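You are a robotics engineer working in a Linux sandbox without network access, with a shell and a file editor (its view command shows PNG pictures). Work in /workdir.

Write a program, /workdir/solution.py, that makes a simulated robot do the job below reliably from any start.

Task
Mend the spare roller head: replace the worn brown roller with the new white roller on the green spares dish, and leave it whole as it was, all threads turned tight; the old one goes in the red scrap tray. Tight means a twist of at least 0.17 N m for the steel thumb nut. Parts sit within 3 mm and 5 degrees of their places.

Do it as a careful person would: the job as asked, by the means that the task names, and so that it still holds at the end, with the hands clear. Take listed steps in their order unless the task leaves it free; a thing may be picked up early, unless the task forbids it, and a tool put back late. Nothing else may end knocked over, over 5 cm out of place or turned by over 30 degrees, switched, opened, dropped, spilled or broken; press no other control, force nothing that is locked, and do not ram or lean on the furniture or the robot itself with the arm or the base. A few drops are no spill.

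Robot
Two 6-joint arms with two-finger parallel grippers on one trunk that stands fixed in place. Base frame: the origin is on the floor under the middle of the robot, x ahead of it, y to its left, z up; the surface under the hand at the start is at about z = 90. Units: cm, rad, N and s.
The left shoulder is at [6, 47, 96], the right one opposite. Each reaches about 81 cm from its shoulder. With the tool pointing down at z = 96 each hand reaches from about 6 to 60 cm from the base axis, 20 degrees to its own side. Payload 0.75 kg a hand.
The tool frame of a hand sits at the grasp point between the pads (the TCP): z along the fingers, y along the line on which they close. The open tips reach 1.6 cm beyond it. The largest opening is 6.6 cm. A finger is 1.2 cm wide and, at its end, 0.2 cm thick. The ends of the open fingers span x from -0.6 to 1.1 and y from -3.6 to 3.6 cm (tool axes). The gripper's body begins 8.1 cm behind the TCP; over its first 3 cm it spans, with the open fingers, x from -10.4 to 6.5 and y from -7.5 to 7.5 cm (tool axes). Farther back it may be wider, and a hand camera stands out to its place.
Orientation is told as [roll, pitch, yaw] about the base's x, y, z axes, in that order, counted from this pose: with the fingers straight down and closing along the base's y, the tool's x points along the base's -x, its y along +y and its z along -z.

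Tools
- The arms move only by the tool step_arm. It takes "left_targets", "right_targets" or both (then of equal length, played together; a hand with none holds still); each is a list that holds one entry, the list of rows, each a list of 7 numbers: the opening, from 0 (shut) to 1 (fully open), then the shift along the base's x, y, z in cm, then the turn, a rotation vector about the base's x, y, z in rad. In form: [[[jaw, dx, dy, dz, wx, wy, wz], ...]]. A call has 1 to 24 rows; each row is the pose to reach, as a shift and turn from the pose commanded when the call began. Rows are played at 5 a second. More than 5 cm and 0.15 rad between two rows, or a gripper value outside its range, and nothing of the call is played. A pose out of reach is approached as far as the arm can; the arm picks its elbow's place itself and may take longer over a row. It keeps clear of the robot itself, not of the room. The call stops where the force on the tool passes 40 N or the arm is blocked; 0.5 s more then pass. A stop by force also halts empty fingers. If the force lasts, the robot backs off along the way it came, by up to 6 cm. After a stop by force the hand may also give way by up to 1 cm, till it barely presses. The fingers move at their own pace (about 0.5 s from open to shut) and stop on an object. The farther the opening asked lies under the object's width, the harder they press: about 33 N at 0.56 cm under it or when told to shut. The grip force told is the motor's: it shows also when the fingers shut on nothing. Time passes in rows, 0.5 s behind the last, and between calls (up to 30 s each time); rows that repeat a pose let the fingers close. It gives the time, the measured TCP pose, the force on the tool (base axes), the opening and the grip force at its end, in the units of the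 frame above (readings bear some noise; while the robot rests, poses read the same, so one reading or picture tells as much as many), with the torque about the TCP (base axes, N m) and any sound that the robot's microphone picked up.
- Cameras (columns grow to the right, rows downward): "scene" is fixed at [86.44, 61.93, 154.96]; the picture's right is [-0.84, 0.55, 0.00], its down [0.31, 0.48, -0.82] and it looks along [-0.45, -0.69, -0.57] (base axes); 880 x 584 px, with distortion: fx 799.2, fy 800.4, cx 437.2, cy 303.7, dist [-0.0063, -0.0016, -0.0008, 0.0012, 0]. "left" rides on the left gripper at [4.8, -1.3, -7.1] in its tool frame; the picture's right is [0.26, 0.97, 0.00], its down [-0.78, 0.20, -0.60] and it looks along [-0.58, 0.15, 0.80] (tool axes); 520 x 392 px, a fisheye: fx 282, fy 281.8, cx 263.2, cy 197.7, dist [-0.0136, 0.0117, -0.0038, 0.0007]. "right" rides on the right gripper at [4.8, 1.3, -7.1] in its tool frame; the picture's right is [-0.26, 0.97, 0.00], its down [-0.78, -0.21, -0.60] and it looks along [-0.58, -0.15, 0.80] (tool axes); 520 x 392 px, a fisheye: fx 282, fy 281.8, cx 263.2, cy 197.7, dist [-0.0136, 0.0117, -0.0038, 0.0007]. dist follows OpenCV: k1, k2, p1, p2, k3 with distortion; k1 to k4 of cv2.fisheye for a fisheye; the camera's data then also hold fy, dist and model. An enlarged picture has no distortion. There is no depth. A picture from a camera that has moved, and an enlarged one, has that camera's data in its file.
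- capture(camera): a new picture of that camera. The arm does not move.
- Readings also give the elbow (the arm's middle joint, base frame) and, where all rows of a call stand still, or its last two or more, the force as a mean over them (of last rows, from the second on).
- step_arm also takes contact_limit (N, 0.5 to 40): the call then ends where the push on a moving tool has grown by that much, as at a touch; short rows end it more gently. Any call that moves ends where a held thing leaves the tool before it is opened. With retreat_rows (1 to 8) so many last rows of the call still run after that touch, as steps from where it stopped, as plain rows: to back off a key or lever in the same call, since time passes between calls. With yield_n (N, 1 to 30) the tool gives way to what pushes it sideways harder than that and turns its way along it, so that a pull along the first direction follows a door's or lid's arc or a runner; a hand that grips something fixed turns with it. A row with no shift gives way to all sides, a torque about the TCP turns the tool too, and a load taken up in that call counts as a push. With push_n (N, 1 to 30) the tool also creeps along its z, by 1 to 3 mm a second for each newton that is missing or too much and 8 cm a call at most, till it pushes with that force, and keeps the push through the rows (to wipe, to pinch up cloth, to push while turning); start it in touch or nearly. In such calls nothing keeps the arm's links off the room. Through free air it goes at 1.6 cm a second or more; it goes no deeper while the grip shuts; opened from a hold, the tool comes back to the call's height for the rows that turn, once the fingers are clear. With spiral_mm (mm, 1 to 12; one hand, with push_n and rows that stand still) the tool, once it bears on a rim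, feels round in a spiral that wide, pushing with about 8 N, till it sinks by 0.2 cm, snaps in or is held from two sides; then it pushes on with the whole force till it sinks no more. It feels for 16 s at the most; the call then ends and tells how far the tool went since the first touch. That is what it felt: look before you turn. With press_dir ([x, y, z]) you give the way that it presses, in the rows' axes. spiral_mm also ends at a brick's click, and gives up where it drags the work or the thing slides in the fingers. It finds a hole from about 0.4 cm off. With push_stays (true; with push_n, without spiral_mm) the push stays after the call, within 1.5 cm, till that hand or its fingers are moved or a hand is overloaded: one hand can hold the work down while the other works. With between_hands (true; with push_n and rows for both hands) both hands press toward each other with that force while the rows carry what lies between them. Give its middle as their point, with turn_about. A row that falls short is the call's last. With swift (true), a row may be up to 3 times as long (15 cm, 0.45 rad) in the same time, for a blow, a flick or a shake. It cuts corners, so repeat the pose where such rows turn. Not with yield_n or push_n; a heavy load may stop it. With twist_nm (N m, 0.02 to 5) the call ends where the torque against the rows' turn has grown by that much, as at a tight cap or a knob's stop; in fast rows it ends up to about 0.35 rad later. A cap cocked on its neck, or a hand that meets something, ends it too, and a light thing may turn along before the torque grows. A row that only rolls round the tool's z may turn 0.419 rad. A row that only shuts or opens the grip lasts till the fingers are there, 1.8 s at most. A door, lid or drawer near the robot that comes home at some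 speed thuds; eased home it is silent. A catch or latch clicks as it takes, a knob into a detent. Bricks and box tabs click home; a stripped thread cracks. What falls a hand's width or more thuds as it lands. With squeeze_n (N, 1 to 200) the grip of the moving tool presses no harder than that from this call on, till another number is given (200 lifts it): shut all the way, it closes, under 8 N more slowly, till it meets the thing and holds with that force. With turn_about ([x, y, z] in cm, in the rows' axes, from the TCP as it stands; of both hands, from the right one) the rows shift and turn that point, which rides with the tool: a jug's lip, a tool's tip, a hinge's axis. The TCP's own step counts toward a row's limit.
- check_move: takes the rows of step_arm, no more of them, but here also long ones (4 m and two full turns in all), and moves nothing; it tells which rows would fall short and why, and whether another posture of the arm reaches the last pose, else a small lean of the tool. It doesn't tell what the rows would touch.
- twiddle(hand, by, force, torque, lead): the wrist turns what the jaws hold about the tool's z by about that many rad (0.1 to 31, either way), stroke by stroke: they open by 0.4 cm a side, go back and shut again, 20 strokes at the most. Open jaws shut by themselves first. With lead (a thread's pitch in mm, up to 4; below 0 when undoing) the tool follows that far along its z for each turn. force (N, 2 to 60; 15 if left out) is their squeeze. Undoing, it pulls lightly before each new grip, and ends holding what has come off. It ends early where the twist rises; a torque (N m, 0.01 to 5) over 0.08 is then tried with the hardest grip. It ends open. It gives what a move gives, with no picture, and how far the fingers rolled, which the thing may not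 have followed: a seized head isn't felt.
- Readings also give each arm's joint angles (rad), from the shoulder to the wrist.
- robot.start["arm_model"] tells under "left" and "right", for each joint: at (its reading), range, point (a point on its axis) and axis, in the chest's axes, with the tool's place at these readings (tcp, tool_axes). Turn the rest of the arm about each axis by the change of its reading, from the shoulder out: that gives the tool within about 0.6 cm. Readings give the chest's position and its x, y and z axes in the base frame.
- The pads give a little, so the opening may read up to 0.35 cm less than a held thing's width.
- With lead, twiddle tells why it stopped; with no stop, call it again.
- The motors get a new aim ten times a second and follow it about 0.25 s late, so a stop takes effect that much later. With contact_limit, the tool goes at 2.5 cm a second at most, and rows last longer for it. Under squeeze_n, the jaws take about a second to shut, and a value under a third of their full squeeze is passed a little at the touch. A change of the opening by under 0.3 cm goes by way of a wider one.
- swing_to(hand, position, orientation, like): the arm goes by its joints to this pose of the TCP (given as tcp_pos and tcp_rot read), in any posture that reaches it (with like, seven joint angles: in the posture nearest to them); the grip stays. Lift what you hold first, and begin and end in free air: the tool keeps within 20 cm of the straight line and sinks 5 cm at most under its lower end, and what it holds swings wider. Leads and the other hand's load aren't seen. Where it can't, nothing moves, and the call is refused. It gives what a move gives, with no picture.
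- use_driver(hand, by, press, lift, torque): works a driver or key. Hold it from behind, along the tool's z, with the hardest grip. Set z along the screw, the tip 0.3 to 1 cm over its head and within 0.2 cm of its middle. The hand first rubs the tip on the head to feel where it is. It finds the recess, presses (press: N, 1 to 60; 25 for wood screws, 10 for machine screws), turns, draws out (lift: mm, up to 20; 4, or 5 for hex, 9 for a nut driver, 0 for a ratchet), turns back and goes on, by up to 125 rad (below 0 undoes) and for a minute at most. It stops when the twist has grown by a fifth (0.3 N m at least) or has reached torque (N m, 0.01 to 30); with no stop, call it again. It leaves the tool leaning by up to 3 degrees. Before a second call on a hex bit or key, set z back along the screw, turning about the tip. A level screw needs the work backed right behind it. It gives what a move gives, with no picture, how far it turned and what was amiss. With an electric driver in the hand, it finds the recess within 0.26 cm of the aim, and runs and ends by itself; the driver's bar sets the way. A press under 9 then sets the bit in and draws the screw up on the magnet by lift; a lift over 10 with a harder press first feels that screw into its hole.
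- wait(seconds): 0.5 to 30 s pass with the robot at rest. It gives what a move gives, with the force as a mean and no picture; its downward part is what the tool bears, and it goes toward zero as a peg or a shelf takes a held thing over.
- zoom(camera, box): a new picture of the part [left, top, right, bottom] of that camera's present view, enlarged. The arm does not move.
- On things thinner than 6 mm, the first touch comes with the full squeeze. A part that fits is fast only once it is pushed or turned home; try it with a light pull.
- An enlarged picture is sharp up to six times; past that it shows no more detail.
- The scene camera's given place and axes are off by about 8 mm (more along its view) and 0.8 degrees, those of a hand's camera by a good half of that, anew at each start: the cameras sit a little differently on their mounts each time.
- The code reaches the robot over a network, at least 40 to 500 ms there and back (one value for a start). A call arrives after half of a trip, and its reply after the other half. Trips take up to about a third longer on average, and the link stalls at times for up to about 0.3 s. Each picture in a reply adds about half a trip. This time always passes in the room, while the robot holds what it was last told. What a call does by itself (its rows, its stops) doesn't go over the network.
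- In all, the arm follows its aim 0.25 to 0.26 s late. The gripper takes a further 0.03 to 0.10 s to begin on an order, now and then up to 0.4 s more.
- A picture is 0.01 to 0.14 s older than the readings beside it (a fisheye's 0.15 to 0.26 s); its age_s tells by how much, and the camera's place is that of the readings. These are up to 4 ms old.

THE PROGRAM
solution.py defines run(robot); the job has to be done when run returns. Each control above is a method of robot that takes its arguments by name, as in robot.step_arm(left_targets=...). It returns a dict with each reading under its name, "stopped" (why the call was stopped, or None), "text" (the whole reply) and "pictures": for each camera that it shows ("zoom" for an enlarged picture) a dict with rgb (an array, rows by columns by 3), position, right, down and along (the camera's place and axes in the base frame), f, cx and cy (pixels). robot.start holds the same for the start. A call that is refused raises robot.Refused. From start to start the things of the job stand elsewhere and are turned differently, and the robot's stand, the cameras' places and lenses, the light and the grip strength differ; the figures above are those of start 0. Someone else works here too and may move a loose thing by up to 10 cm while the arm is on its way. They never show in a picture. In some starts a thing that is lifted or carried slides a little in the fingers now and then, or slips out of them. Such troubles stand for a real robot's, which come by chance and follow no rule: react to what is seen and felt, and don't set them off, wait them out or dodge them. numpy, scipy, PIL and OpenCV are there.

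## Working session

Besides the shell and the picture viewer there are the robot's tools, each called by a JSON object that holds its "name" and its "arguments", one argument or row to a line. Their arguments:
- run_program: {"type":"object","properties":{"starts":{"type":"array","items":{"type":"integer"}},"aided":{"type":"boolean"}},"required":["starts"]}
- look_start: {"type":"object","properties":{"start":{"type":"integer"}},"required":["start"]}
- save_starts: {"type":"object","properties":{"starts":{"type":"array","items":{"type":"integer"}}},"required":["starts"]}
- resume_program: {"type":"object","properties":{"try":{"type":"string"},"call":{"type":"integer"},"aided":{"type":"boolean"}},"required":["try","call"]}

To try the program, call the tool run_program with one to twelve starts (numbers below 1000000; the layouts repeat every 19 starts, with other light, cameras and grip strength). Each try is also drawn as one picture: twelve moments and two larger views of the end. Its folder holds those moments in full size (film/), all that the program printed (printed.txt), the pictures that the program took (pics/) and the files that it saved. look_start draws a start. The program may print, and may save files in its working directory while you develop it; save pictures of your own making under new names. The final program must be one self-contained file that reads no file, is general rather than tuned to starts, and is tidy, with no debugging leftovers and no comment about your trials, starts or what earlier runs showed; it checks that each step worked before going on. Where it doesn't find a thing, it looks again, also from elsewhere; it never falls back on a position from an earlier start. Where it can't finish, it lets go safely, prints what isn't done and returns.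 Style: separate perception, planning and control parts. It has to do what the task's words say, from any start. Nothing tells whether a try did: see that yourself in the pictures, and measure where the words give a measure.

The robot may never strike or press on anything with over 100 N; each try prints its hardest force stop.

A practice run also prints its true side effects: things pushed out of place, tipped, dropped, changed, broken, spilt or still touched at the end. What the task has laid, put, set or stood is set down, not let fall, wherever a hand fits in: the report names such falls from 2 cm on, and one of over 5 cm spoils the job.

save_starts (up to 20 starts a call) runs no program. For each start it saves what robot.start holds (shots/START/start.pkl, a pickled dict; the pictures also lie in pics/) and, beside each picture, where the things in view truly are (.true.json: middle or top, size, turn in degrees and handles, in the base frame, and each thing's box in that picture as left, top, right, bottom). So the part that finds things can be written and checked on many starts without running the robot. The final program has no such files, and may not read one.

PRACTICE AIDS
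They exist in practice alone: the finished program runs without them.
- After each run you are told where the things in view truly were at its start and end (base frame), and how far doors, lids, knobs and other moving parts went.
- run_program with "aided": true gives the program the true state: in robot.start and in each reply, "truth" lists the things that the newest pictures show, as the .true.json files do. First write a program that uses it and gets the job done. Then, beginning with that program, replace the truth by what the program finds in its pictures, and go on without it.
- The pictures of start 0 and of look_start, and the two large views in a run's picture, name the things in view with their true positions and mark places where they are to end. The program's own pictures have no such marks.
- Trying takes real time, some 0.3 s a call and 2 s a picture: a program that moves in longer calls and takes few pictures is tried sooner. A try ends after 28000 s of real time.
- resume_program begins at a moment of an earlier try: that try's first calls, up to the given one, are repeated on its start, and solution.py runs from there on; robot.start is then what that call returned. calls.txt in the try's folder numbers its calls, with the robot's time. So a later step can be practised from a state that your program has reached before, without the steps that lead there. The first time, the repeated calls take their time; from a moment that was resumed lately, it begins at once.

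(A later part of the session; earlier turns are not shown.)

```bash
cd /workdir; cmp solution.py dev/final_042.py && echo same; wc -l solution.py; ls runs | tail -15; ls runs/042_start80 runs/042_start80/pics | head -80
```

```text
same
2464 solution.py
041_start58
041_start59
041_start62
042_start58
042_start78
042_start79
042_start80
042_start81
042_start82
042_start83
042_start84
042_start85
042_start86
042_start87
042_start88
runs/042_start80:
calls.txt
film
film.png
pics
printed.txt
solution.py

runs/042_start80/pics:
000_left.json
000_left.png
000_right.json
000_right.png
000_scene.json
000_scene.png
004_left.json
004_left.png
007_left.json
007_left.png
009_zoom.json
009_zoom.png
012_left.json
012_left.png
014_left.json
014_left.png
016_left.json
016_left.png
017_zoom.json
017_zoom.png
020_left.json
020_left.png
022_left.json
022_left.png
024_left.json
024_left.png
027_left.json
027_left.png
030_left.json
030_left.png
032_zoom.json
032_zoom.png
034_left.json
034_left.png
036_zoom.json
036_zoom.png
080_zoom.json
080_zoom.png
082_left.json
082_left.png
083_zoom.json
083_zoom.png
090_zoom.json
090_zoom.png
092_left.json
092_left.png
093_zoom.json
093_zoom.png
135_zoom.json
135_zoom.png
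138_left.json
138_left.png
139_zoom.json
139_zoom.png
145_zoom.json
145_zoom.png
147_left.json
147_left.png
154_zoom.json
154_zoom.png
157_left.json
157_left.png
158_zoom.json
158_zoom.png
165_zoom.json
165_zoom.png
167_left.json
167_left.png
175_zoom.json
175_zoom.png
177_left.json
```

```bash
cd /workdir; cat runs/042_start80/printed.txt | tail -60; echo; sed -n 255,310p runs/042_start80/calls.txt | cut -c1-260
```

```text
Setback: the left arm was stopped in row 24 (left hand): the held thing left the tool; the commanded pose is now the measured one.
Setback: the cover is nowhere to be seen.
Setback: the cover is nowhere to be seen.
Setback: the cover is not where it was.
Setback: the cover is not where it was.
Setback: the cover is nowhere to be seen.
Not done: put the cover on (the cover is nowhere to be seen); screw the thumb nut on tight; screw the thumb nut on tight; check that the worn roller is in the scrap tray

255 456.2 s zoom
256 461.7 s zoom
257 466.1 s zoom
258 473.6 s step_arm
259 473.6 s capture
260 473.9 s zoom
261 474.6 s capture
262 481.0 s zoom
263 486.6 s zoom
264 492.3 s zoom
265 498.0 s zoom
266 505.7 s step_arm
267 505.7 s capture
268 507.0 s step_arm
269 507.1 s capture
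270 508.6 s step_arm
271 508.7 s capture
272 510.7 s step_arm
273 510.7 s capture
274 513.4 s step_arm
275 513.5 s capture
276 516.6 s step_arm
277 516.7 s capture
278 518.6 s step_arm
279 518.6 s capture
280 520.6 s step_arm
281 520.7 s capture
282 522.2 s swing_to
283 524.2 s step_arm
284 524.3 s capture
285 526.2 s step_arm
286 526.3 s capture
287 529.6 s step_arm
288 529.7 s zoom
289 536.9 s step_arm
290 538.8 s swing_to
291 541.4 s step_arm
292 541.5 s capture
293 541.7 s zoom
294 542.5 s capture
295 554.4 s zoom
296 559.6 s zoom
297 565.6 s zoom
298 570.6 s zoom
299 578.8 s step_arm
300 578.9 s capture
301 579.1 s zoom
302 579.8 s capture
303 586.7 s zoom
304 592.2 s zoom
305 595.9 s zoom
306 600.4 s zoom
307 608.4 s step_arm
308 608.4 s capture
309 609.7 s step_arm
310 609.8 s capture
```

```bash
cd /workdir; sed -n 205,256p runs/042_start80/calls.txt | cut -c1-200; ls runs/042_start80/pics | grep png | awk -F_ '$1>=230 && $1<=310' | tr '\n' ' '; cat dev/m40_plan.py
```

```text
205 368.8 s step_arm
206 369.8 s step_arm
207 375.0 s step_arm
208 376.4 s step_arm
209 377.6 s step_arm
210 378.6 s step_arm
211 383.8 s step_arm
212 384.8 s step_arm
213 384.9 s zoom
214 386.4 s step_arm
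215 388.1 s step_arm
216 388.2 s capture
217 388.4 s zoom
218 392.4 s step_arm
219 392.5 s zoom
220 394.2 s step_arm
221 395.2 s step_arm
222 397.2 s step_arm
223 397.3 s zoom
224 402.4 s step_arm
225 402.5 s capture
226 402.7 s zoom
227 403.8 s step_arm
228 405.0 s step_arm
229 406.0 s step_arm
230 407.0 s step_arm
231 412.2 s step_arm
232 413.2 s step_arm
233 413.3 s zoom
234 415.0 s step_arm
235 416.4 s step_arm
236 416.5 s capture
237 416.7 s zoom
238 420.8 s step_arm
239 421.1 s zoom
240 422.4 s step_arm
241 423.7 s step_arm
242 424.9 s step_arm
243 426.4 s step_arm
244 428.0 s step_arm
245 428.1 s zoom
246 434.0 s step_arm
247 435.4 s step_arm
248 436.6 s step_arm
249 437.5 s swing_to
250 440.1 s step_arm
251 440.1 s capture
252 440.4 s zoom
253 441.0 s capture
254 450.6 s zoom
255 456.2 s zoom
256 461.7 s zoom
233_zoom.png 235_left.png 236_zoom.png 249_zoom.png 252_left.png 253_zoom.png 255_zoom.png 260_zoom.png 262_left.png 263_zoom.png 270_zoom.png 274_left.png 275_zoom.png 277_zoom.png 283_zoom.png 290_left.png 291_zoom.png 292_left.png 293_zoom.png 294_zoom.png 295_zoom.png 296_zoom.png 299_left.png 300_zoom.png 301_left.png 302_zoom.png 303_zoom.png 304_zoom.png 306_zoom.png 308_left.png 310_left.png 

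# ======================================================================================
# Planning: from where to look, which hand takes a part and how, and where it is put
# ======================================================================================

SAFE_Z, CARRY_HEIGHT = BENCH_Z + 13.2, 2.0
EASY_ELBOW, NUT_ELBOW, LEAST_ELBOW = 0.62, 0.42, 0.35
MOST_LEAN, MOST_TWIST = 0.8, 2.6
LOOKOUTS = (22, 0.0), (14, -1.3), (14, 1.3)  # distance and yaw, for one search after the other


def bearing(arm, point):
    """The direction from an arm's shoulder to a point."""
    x, y = (point - arm.kinematics.shoulder)[:2]
    return np.arctan2(y, x)


def outward(arm, point):
    return turn(UP * bearing(arm, point))[:, 0]


def roll_of(arm, tool):
    """How far the wrist is rolled at a pose of the tool."""
    return wrap(np.arctan2(-tool[0, 1], tool[1, 1]) - bearing(arm, tool[:3, 3]))


def twist_to(arm, tool):
    """How far the hand must turn about the vertical to get to a pose, the way round that the wrist allows."""
    return sum(sign * (roll_of(arm, end) + bearing(arm, end[:3, 3])) for sign, end in ((1, tool), (-1, arm.tool)))


def lean_for(arm, points, elbow=EASY_ELBOW, beyond=0.0, sideways=0.0):
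    """How far the fingers must point outward, to be `beyond` short of some points with the elbow so bent."""
    length, reach = arm.kinematics.hand_length + beyond, arm.kinematics.span * np.cos(elbow / 2)
    offset = points - arm.shoulder
    distance = np.linalg.norm(offset, axis=-1)
    share = (distance ** 2 + length ** 2 - reach ** 2) / (2 * length * np.cos(sideways) * distance)
    return np.maximum(np.arcsin(offset[..., 2] / distance) + np.arcsin(share.clip(-1, 1)), 0)


def leaning(arm, tool, lean):
    """A pose of the tool tipped about its origin, the fingers away from the shoulder."""
    return shifted(tool, np.r_[0, 0, 0, lean * np.cross(outward(arm, tool[:3, 3]), UP)])


def outward_lean(arm, tool):
    return np.arctan2(tool[:3, 2] @ outward(arm, tool[:3, 3]), -tool[2, 2])


def wrist_offset(arm, tool):
    return tool[:3, 3] - arm.kinematics.hand_length * tool[:3, 2] - arm.shoulder


def lean_lacking(arm, tool, elbow):
    if np.linalg.norm(wrist_offset(arm, tool)) < arm.kinematics.span * np.cos(elbow / 2):
        return 0.0
    sideways = np.arcsin(tool[:3, 2] @ np.cross(outward(arm, tool[:3, 3]), UP))
    return max(lean_for(arm, tool[:3, 3], elbow, sideways=sideways) - outward_lean(arm, tool), 0.0)


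def within_reach(arm, tool, elbow=NUT_ELBOW):
    return leaning(arm, tool, lean_lacking(arm, tool, elbow))


def overhead(arm, tool):
    """The pose above a pose at which the hand and its load clear all things."""
    return within_reach(arm, raised(tool, max(SAFE_Z - tool[2, 3], 0)), 0.5)


def drawn_back(tool, height):
    """A pose of the tool drawn up, square to the line on which the fingers close."""
    return pose(height * unit(UP - tool[2, 1] * tool[:3, 1])) @ tool


def off_wall(tool, site):
    """A pose of the tool, moved towards the robot until the hand is clear of the side wall."""
    while room(apply(tool, hand_outline(FULL_OPENING)), [side_wall(site)]).min() < 3:
        tool = pose((-1, 0, 0)) @ tool
    return tool


def high_route(arm, target):
    """Poses that lead a hand up, across above all things, and down to a target."""
    route = [overhead(arm, arm.tool)] if arm.tool[2, 3] < SAFE_Z - 0.5 else []
    if abs(twist_to(arm, target)) > MOST_TWIST:
        route.append(overhead(arm, hand_pose(arm, (arm.tool + target)[:3, 3] / 2)))
    return route + ([overhead(arm, target)] if target[2, 3] < SAFE_Z - 0.3 else []) + [target]


def relief(scene):
    """For each cell, the height above which a hand and its load pass safely."""
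    heights = BENCH_Z + np.where(share_near(scene.bare, 2.0) > 0.97, CARRY_HEIGHT, 4.3)
    for part in scene.lying_about():
        near = distance_to(part.middle(part.place)) < part.radius + 2.5
        heights[near] = np.maximum(heights[near], part.outline(part.place)[:, 2].max() + 1.8)
    heights[room(CELLS + UP, [(head_shape()[:1], scene.head)]) < 2.0] = BENCH_Z + 10.4
    return heights


def low_route(arm, scene, target):
    """Poses that lead a hand with its load straight to a target, no higher than the things on the way ask for."""
    outline, floor = np.concatenate([hand_outline(arm.opening), arm.load.outline(arm.hold)]), relief(scene)
    steps = [arm.tool, *course(arm.tool, raised(target, (arm.tool - target)[2, 3]), 1.0)]
    rises = np.array([(floor[cell_of(points)] - points[:, 2]).max() for points in (apply(s, outline) for s in steps)])
    index = np.arange(len(steps))
    rises = (rises - 2.0 * np.maximum(abs(index - index[:, None]) - 1, 0)).max(1)
    corners = cv2.approxPolyDP(np.c_[index, rises].astype(np.float32), 0.3, False)[:, 0]
    say('   low route', corners.round(1).tolist())
    return [within_reach(arm, raised(steps[int(k)], rise), 0.5) for k, rise in corners] + [target]


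def hand_pose(arm, point, lean=0.0, tool_point=(0, 0, 0), yaw=None):
    """The fingers down with `tool_point` at `point`; without a yaw, the wrist is not rolled."""
    yaw = bearing(arm, point) if yaw is None else yaw
    return leaning(arm, pose(point, turn(UP * yaw) @ TOOL_DOWN), lean) @ inverse(pose(tool_point))


def viewpoint(arm, point, distance, ahead=0.0, yaw=None):
    """A pose of the tool from which its camera sees a point, `distance` along the fingers and `ahead` of them."""
    lean = lean_for(arm, point - ahead * outward(arm, point), beyond=distance)
    return overhead(arm, hand_pose(arm, point, min(lean, MOST_LEAN), (-ahead, 0, distance), yaw))


def lookout_points(head, middle):
    """Points of the bench to look at: first one, then a grid along the head's line, the nearest first."""
    grid = [np.array([head[0] + (6 if k % 2 else -5), head[1] + 11 * k, BENCH_Z]) for k in range(-6, 6)]
    grid = sorted((point for point in grid if -46 < point[1] < 58), key=lambda point: np.linalg.norm(point - middle))
    return [np.array([*middle[:2], BENCH_Z])] + grid


def can_look_at(arm, point):
    return lean_for(arm, point, beyond=22) < MOST_LEAN and np.linalg.norm((point - arm.shoulder)[:2]) > 24


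def lookout(arm, point, search):
    """A pose from which to search around a point; later searches look along the bench, where the light differs."""
    distance, yaw = LOOKOUTS[search]
    return viewpoint(arm, point, distance, yaw=0.3 * bearing(arm, point) + yaw)


def rest_pose(arm):
    return pose((26, 0.7 * arm.kinematics.shoulder[1], BENCH_Z + 25), TOOL_DOWN)


def backdrops(arm, view):
    """Poses at which the camera sees the fingers against bare bench."""
    score = share_near(view.bare, 7) - lean_for(arm, CELLS)
    return [viewpoint(arm, point, 13, ahead=7) for point in peaks(score, 0.2, 7, 4)]


def cheapest(options, quick_cost, slow_cost):
    """The least sum of two costs, and its option; the slow cost is worked out only while it can matter."""
    best = np.inf, None
    for cost, option in sorted(((quick_cost(option), option) for option in options), key=lambda item: item[0]):
        if cost >= best[0]:
            break
        best = min(best, (cost + slow_cost(option), option), key=lambda item: item[0])
    return best


def strain(arm, tool, elbow):
    """A cost for a pose of the tool: a stretched arm, a leaning hand, a wrist rolled far, bent far or straight."""
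    lean, roll, out = np.arccos(-tool[2, 2].clip(-1, 1)), abs(roll_of(arm, tool)), outward_lean(arm, tool)
    wrist = wrist_offset(arm, tool)
    distance = np.linalg.norm(wrist)
    forearm_lean = np.arccos(-wrist[2] / distance) - np.arccos(min(distance / arm.kinematics.span, 1))
    excess = np.array([-out - 0.25, out - forearm_lean + 0.3, roll - 2.5, lean - 0.9]).clip(0).sum()
    return 30 * (lean_lacking(arm, tool, elbow) + excess) + lean + 0.15 * roll


def crowding(tool, opening, bodies):
    """A cost for a pose of the tool at which the hand comes close to the bench or to some bodies."""
    outline = hand_outline(opening)
    points, behind = apply(tool, outline), -outline[:, 2]
    wanted, needed = np.minimum(0.9 + 0.25 * behind, 1.6), (0.15 + 0.2 * behind).clip(0, 1.2)
    space = np.minimum(room(points, bodies), points[:, 2] - BENCH_Z + 0.3)
    return 2 * max((wanted - space).max(), 0) + 20 * max((needed - space).max(), 0)


class Goal:
    """A place that a part is to reach, a cost for it, and how far above it the hand must still be steady."""

    def __init__(self, place, cost=0.0, rise=1.0, spins=False):
        self.place, self.cost, self.rise, self.spins = place, cost, rise, spins

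    def place_for(self, hold):
        """The place; if the part may spin about its axis there, then so that the fingers close along its y."""
        return self.place @ upright(0, 0, 0, np.arctan2(*hold[1, :2])) if self.spins else self.place


def elbow_for(part):
    return NUT_ELBOW if isinstance(part, Nut) else EASY_ELBOW


def opening_for(width):
    return min(width + 1.8, FULL_OPENING)


def seat_goals(scene, part):
    """The part on its seat: turned as it was, or else as its symmetry allows."""
    step = part.turn_period or np.pi / 12
    return [Goal(scene.head @ part.seat @ upright(0, 0, 0, yaw), 2.0 * bool(part.turn_period and yaw),
                 part.entry_z + 0.3 - part.seat_z) for yaw in np.arange(0, 2 * np.pi - 0.01, step)]


def rest_goals(arm, part, point, tilts=(0,)):
    """The part put down at a point, as upright as may be; if it lies, then with its top towards the arm."""
    goals = []
    for tilt in {*tilts, *np.negative(tilts)}:
        for stance in turned(part.stance(tilt), 2 * np.pi, np.pi / 12):
            away = np.sin(abs(tilt)) + stance[:3, 2] @ outward(arm, point)
            goals.append(Goal(pose(point) @ stance, 3 * abs(tilt) + away, spins=True))
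    return goals


def plan_release(arm, bodies, part, hold, opening, goals):
    """The cost of the best goal for a part that is held so, and the part's place at that goal."""
    back, elbow = inverse(hold), elbow_for(part)
    cost, goal = cheapest(
        goals, lambda goal: goal.cost + strain(arm, raised(goal.place_for(hold) @ back, goal.rise), elbow),
        lambda goal: crowding(goal.place_for(hold) @ back, opening, bodies))
    return cost, goal.place_for(hold)


def grip_of(part, place):
    return part.top_grip if tilt_of(place) < 0.7 else part.side_grip


def grasp_poses(part, place):
    """Poses of the tool, the fingers more or less down, that close across a part's axis."""
    axis, tilt = place[:3, 2], tilt_of(place)
    frame, yaws = turn(UP * np.arctan2(axis[1], axis[0])) @ turn((0, tilt, 0)), np.arange(24) * np.pi / 12
    if isinstance(part, Cover):
        frame, yaws = place[:3, :3], (-np.pi / 2, np.pi / 2)
    leans = np.arange(0, MOST_LEAN, 0.04) if tilt < 0.05 else np.arange(-np.pi, np.pi, np.pi / 32)
    rotations = [frame @ turn(UP * yaw) @ turn((0, -lean, 0)) @ TOOL_DOWN for yaw in yaws for lean in leans]
    points = [apply(place, np.array([0, along, grip_of(part, place)[0]])) for along in part.grip_offsets]
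    return [pose(point, rotation) @ pose(-PAD)
            for rotation in rotations if -rotation[2, 2] > np.cos(MOST_LEAN) for point in points]


def best_grasp(arm, scene, part, goals=()):
    """The cost and the tool's pose of the best way to take a part and bring it to a goal; None if there is no way."""
    place, bodies = scene.place_of(part), scene.obstacles(part)
    opening = opening_for(grip_of(part, place)[1])
    rise = part.entry_z + 0.5 - part.seat_z if part.seated else 1.0

    def cost_here(tool):
        askew = np.arccos(np.clip(-tool[:3, 2] @ place[:3, 2], -1, 1)) if tilt_of(place) > 0.05 else 0
        off_centre = abs(apply(inverse(place) @ tool, PAD)[1])
        failures = sum(np.abs(tool - tried)[:3, :3].max() < 0.25 for tried in part.failed_grips)
        return (strain(arm, raised(tool, rise), elbow_for(part)) + 4 * askew + 3 * abs(tool[2, 1]) + 0.8 * off_centre
                + failures ** 2 / 4)

    def cost_further(tool):
        crowded = crowding(tool, opening, bodies)
        if crowded > 8 or lean_lacking(arm, tool, LEAST_ELBOW) > 0.03:
            return np.inf
        return crowded + (plan_release(arm, bodies, part, inverse(tool) @ place, opening, goals)[0] if goals else 0)

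    return cheapest(grasp_poses(part, place), cost_here, cost_further)


def plan_hold(arm, scene, part, goals):
    """The pose in the tool's frame at which to hold a part."""
    tool, place = best_grasp(arm, scene, part, goals)[1], scene.place_of(part)
    say('   grasp', part.name, arm.side, tool is not None and 'roll %.2f lean %.2f crowd %.2f strain %.2f' % (roll_of(arm, tool), np.arccos(-tool[2, 2].clip(-1, 1)), crowding(tool, opening_for(grip_of(part, place)[1]), scene.obstacles(part)), strain(arm, tool, LEAST_ELBOW)))
    if tool is None:
        part.lost = True
        part.misses.append(part.middle(place))
        raise Setback(f"the hand cannot get at the {part.name}")
    return inverse(tool) @ place


def spot_costs(scene, part):
    """For each cell, a cost for putting a part down there: it wants bare bench and room on all sides."""
    covered = 1 - share_near(scene.bare, part.radius + 1.5)
    space = room(CELLS + UP * 0.5, scene.bodies(part)) - part.radius
    cramped = np.maximum(3.5 - space, 0) ** 2 + 2 * (1 - share_near(scene.bare, part.radius + 6))
    return 20 * covered + cramped + 20 * ~scene.bench()


def best_spot(costs):
    say('   spot cost %.2f' % costs.min(), CELLS[np.unravel_index(costs.argmin(), costs.shape)])
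    if costs.min() > 12:
        raise Setback("there is no free place on the bench")
    return CELLS[np.unravel_index(costs.argmin(), costs.shape)]


def parking_spot(arm, scene):
    """A free place that the arm reaches with ease; for a toppled load, one where the hand has room to lean."""
    part, distances = arm.load, distance_to(arm.shoulder)
    if tilt_of(arm.tool @ arm.hold) < 0.9:
        awkward = 6 * lean_for(arm, CELLS + UP * 3, 0.9) + 0.3 * np.maximum(32 - distances, 0)
    else:
        behind = CELLS + 10 * (arm.shoulder - CELLS) / distances[..., None] * (1, 1, 0) + UP * 4
        awkward = 0.03 * (distances - 52) ** 2 + 0.6 * np.maximum(8 - room(behind, scene.bodies(part)), 0)
    return best_spot(spot_costs(scene, part) + 0.06 * distance_to(arm.tool[:3, 3]) + awkward)


def effort(arm, *points):
    """How hard it is for an arm to work at some points; one that has not worked yet counts a little more."""
    return max(lean_for(arm, point + UP * 2) for point in points) + 0.15 * (not arm.calibration.lessons)


def plan_carry(arms, scene, part, goal):
    """The arm that brings a part to a point; and, if it cannot well fetch it, the spot where the other leaves it."""
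    start = part.middle(scene.place_of(part))
    direct = min(arms, key=lambda arm: effort(arm, start, goal))
    first, second = (min(arms, key=lambda arm: effort(arm, point)) for point in (start, goal))
    if first is not second and effort(direct, start, goal) > 0.5:
        leans = np.maximum(lean_for(first, CELLS + UP * 3), lean_for(second, CELLS + UP * 3))
        costs = spot_costs(scene, part) + 10 * leans
        if costs.min() < 10 * effort(direct, start, goal):
            return second, best_spot(costs)
    return direct, None
```

View /workdir/runs/042_start80/film.png

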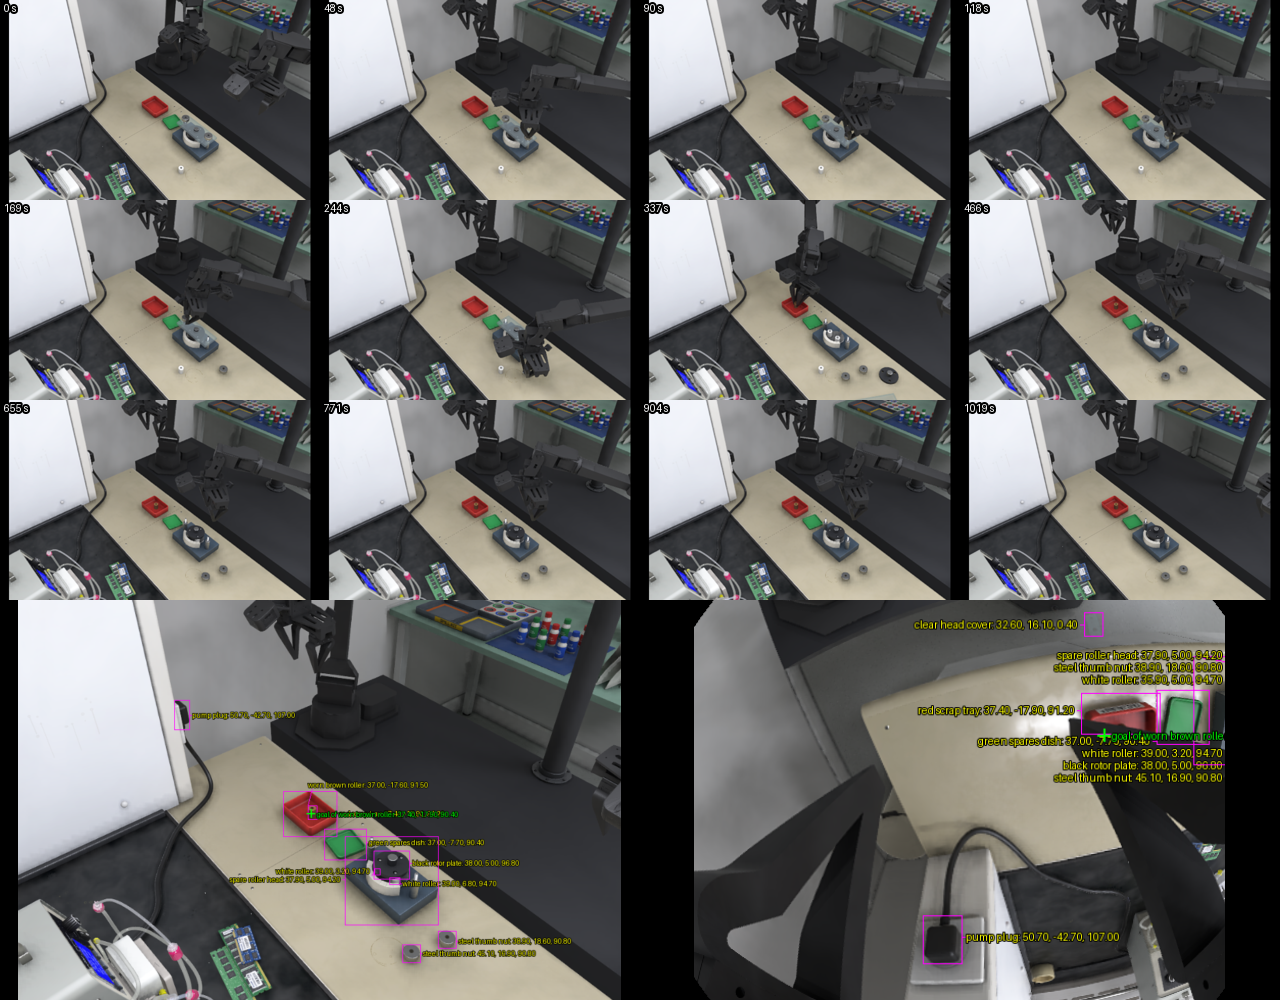

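```bash
cd /workdir; cat dev/m70_job.py
```

```text
# ======================================================================================
# Control: the job. Each step goes on from what is known, so it can be repeated after a setback.
# ======================================================================================

TRIES = 8
LIKELY = 0.66
SEAT_TOLERANCE, NUT_TOLERANCE = 0.2, 0.36


class Job:
    def __init__(self, robot):
        link, self.scene = Link(robot), Scene()
        self.hands = [Hand(link, side, self.scene) for side in ("left", "right")]
        self.arms = [hand.arm for hand in self.hands]
        self.vain_searches = 0

    def steps(self):
        scene = self.scene
        yield "find the head, the new roller and the scrap tray", self.survey
        for part in (*scene.nuts, scene.cover, scene.plate):
            yield f"take the {part.name} off", partial(self.take_off, part)
        yield "put the worn roller in the scrap tray", self.scrap
        for part in (scene.new, scene.plate, scene.cover):
            yield f"put the {part.name} on", partial(self.put_on, part)
        for nut in reversed(scene.nuts):
            yield "screw the thumb nut on tight", partial(self.fasten, nut)
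        yield "check that the worn roller is in the scrap tray", self.scrap

    def work(self):
        """Do the steps in turn; return what is left undone."""
        steps = list(self.steps())
        for index, (task, step) in enumerate(steps):
            say('STEP', index, task)
            trouble = self.persist(step)
            if trouble:
                return [f"{task} ({trouble})"] + [task for task, _ in steps[index + 1:]]
        return []

    def persist(self, step):
        """Try a step several times; return the last setback if it never works."""
        self.vain_searches = 0
        for attempt in range(TRIES):
            try:
                self.recover()
                if attempt and attempt % 2 == 0:
                    self.clear_way_for(None)
                return step()
            except (Setback, np.linalg.LinAlgError) as setback:
                say('SETBACK', setback)
                print(f"Setback: {setback}.")
                trouble = setback
            self.vain_searches += isinstance(trouble, NotFound)
            if self.vain_searches == len(LOOKOUTS):
                break
        return trouble

    def recover(self):
        """Get both hands empty and open, and find the head again if it has gone."""
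        for hand in self.hands:
            hand.open_if_empty()
        if self.scene.head_lost and self.scene.head is not None:
            self.find_head()
        for hand in self.hands:
            if hand.arm.load:
                hand.park()

    def finish(self):
        """Put down what is still held, and take the hands away."""
        for hand in sorted(self.hands, key=lambda hand: hand.resting):
            for _ in range(TRIES):
                try:
                    hand.open_if_empty()
                    if hand.arm.load:
                        hand.park()
                    hand.rest()
                    break
                except Setback as setback:
                    print(f"Taking the {hand.arm.side} hand away: {setback}")

    # ---- choosing a hand ----

    def clear_way_for(self, arm):
        for hand in self.hands:
            if hand.arm is not arm:
                hand.rest()

    def hand_of(self, arm, calibrated=True):
        """An arm's hand, ready to work, with the other one out of its way."""
        self.clear_way_for(arm)
        hand = self.hands[self.arms.index(arm)]
        if calibrated and not arm.calibration.lessons:
            hand.calibrate()
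        return hand

    def hand_for(self, point):
        """The hand that works best at a point; the one at work is preferred."""
        return self.hand_of(min(self.hands, key=lambda hand: effort(hand.arm, point) + 0.15 * hand.resting).arm)

    def hand_to_take(self, part):
        """The hand that gets the best grip on a part; the one at work is preferred."""
        best = min(self.hands, key=lambda hand: best_grasp(hand.arm, self.scene, part)[0] + hand.resting)
        return self.hand_of(best.arm)

    # ---- finding things ----

    def sweep(self, middle, calibrated=True):
        """Bring the hands to look at the bench, around a point and then all along; yield the hand at each stop."""
        points = lookout_points(self.scene.site(), middle)
        for hand in sorted(self.hands, key=lambda hand: (not can_look_at(hand.arm, points[0]), hand.resting)):
            for point in [point for point in points if can_look_at(hand.arm, point)]:
                self.hand_of(hand.arm, calibrated).look_from(lookout(hand.arm, point, self.vain_searches))
                yield hand
            points = [point for point in points if not can_look_at(hand.arm, point)]

    def find_head(self):
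        scene = self.scene
        for hand in self.sweep(scene.site(), calibrated=False):
            if hand.eye.spot_head():
                scene.head_lost = False
                if hand.arm.calibration.lessons and not hand.arm.load:
                    hand.look_at_head()
                    hand.eye.sight_head()
                return
        raise NotFound("roller head")

    def survey(self):
        scene, finds = self.scene, []
        if scene.head is None:
            self.find_head()
        for count, hand in enumerate(self.sweep(scene.site())):
            view = hand.eye.view(scene.new.contrast)
            if scene.tray is None:
                scene.tray = find_tray(view)
            if scene.new.lost and not any(score > LIKELY for score, _ in finds):
                finds += hand.eye.spot_part(scene.new, view)
            if count >= 5 and scene.tray is not None and self.confirm(scene.new, finds, LIKELY):
                return
        if scene.tray is None:
            raise NotFound("scrap tray")
        if not self.confirm(scene.new, finds, 0.4):
            raise NotFound(scene.new.name)

    def find_tray(self):
        """Look at the tray anew; return the hand that sees it."""
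        for hand in self.sweep(self.scene.tray[:3, 3]):
            if hand.eye.sight_tray():
                return hand
        raise NotFound("scrap tray")

    def confirm(self, part, finds, least):
        """Take a closer look at the best of some finds, while they score enough; tell whether the part is found."""
        def worth(find):
            return find[0] - 0.15 * sum(np.linalg.norm(part.middle(find[1]) - miss) < 1.5 for miss in part.misses)

        while part.lost:
            finds.sort(key=worth)
            if not finds or worth(finds[-1]) < least:
                return False
            part.place = finds.pop()[1]
            hand = self.hand_for(part.place[:3, 3])
            hand.look_from(viewpoint(hand.arm, part.middle(part.place), 7, 2.0))
            hand.eye.sight_part(part, 0.5)
        return True

    def search_head(self, part):
        """Look at the head from two sides; yield what may be a part on it or near it."""
        for yaw in (0.0, 1.0):
            hand = self.hand_for(self.scene.site())
            hand.look_at_head(yaw)
            yield [] if hand.eye.sight_seat(part) else hand.eye.spot_part(part, on_head=True)

    def locate(self, part):
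        """Look for a part that has been moved or has fallen, on the head and on the bench, the nearer first."""
        scene, finds = self.scene, []
        if not part.lost:
            return
        last = levelled(scene.place_of(part))
        part.seated, part.place, part.heading = False, last, yaw_of(last)
        searches = self.search_head(part), (hand.eye.spot_part(part) for hand in self.sweep(last[:3, 3]))
        for seen in chain(*(searches if np.linalg.norm(last[:2, 3] - scene.site()[:2]) < 10 else reversed(searches))):
            finds += seen
            if self.confirm(part, finds, LIKELY):
                return
        if not self.confirm(part, finds, 0.4):
            part.place = last
            raise NotFound(part.name)

    # ---- moving parts ----

    def stand_up(self, part):
        """Make sure that a part is seated or stands on the bench; if it has toppled, turn it up bit by bit."""
        for _ in range(6):
            self.locate(part)
            if self.scene.stands(part):
                return
            hand = self.hand_to_take(part)
            hand.take(part)
            hand.park()
        raise Setback(f"the {part.name} does not stand up")

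    def fetch(self, part, point, goals_for):
        """Get a part into the hand that can best bring it to a point; return that hand."""
        arm, spot = plan_carry(self.arms, self.scene, part, point)
        if spot is not None:
            helper = self.hand_of(next(other for other in self.arms if other is not arm))
            helper.take(part, rest_goals(helper.arm, part, spot))
            helper.park(spot)
        hand = self.hand_of(arm)
        hand.take(part, goals_for(arm))
        return hand

    def take_off(self, part):
        self.stand_up(part)
        if part.seated:
            hand = self.hand_for(self.scene.place_of(part)[:3, 3])
            if isinstance(part, Nut):
                hand.unscrew(part)
            else:
                hand.take(part)
            hand.park()

    def pick_out_worn_roller(self):
        hand = self.hand_for(self.scene.site())
        for yaw in (0.0, 0.7, -0.7):
            hand.look_at_head(yaw)
            if hand.eye.sight_worn_roller():
                return
        raise Setback("no brown roller is to be seen in the head")

    def scrap(self):
        scene = self.scene
        if scene.worn is None:
            self.pick_out_worn_roller()
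        worn, hand = scene.worn, self.find_tray()
        if scene.in_tray(worn):
            hand.eye.sight_part(worn)
        self.locate(worn)
        if not scene.in_tray(worn):
            floor = apply(scene.tray, UP * TRAY_FLOOR)
            self.fetch(worn, floor, lambda arm: rest_goals(arm, worn, floor, worn.tilts)).put_in_tray()

    def put_on(self, part):
        scene = self.scene
        self.stand_up(part)
        if not part.seated or part.rise > SEAT_TOLERANCE:
            hand = self.fetch(part, (scene.head @ part.seat)[:3, 3] + UP * 2, lambda _: seat_goals(scene, part))
            hand.fit_on()
            if not hand.eye.sight_seat(part) or part.rise > SEAT_TOLERANCE:
                part.lost = True
                raise Setback(f"the {part.name} does not sit in its place")

    def fasten(self, nut):
        scene = self.scene
        seat = (scene.head @ nut.seat)[:3, 3]
        self.stand_up(nut)
        if not nut.seated:
            self.fetch(nut, seat, lambda _: seat_goals(scene, nut)).start_thread()
        hand = self.hand_for(seat)
        resists = hand.run_down(nut)
        hand.look_at_nut(nut)
        if nut.rise > NUT_TOLERANCE:
            self.take_off(nut)
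            raise Setback("a thumb nut has stuck on its stud" if resists else "a thumb nut has not caught its thread")
        twist = hand.tighten(nut)
        print(f"A thumb nut is tight: the wrist read a twist of {twist:.2f} N m.")


def run(robot):
    job = Job(robot)
    undone = job.work()
    job.finish()
    print("Not done: " + "; ".join(undone) if undone else "The roller head is mended.")
```

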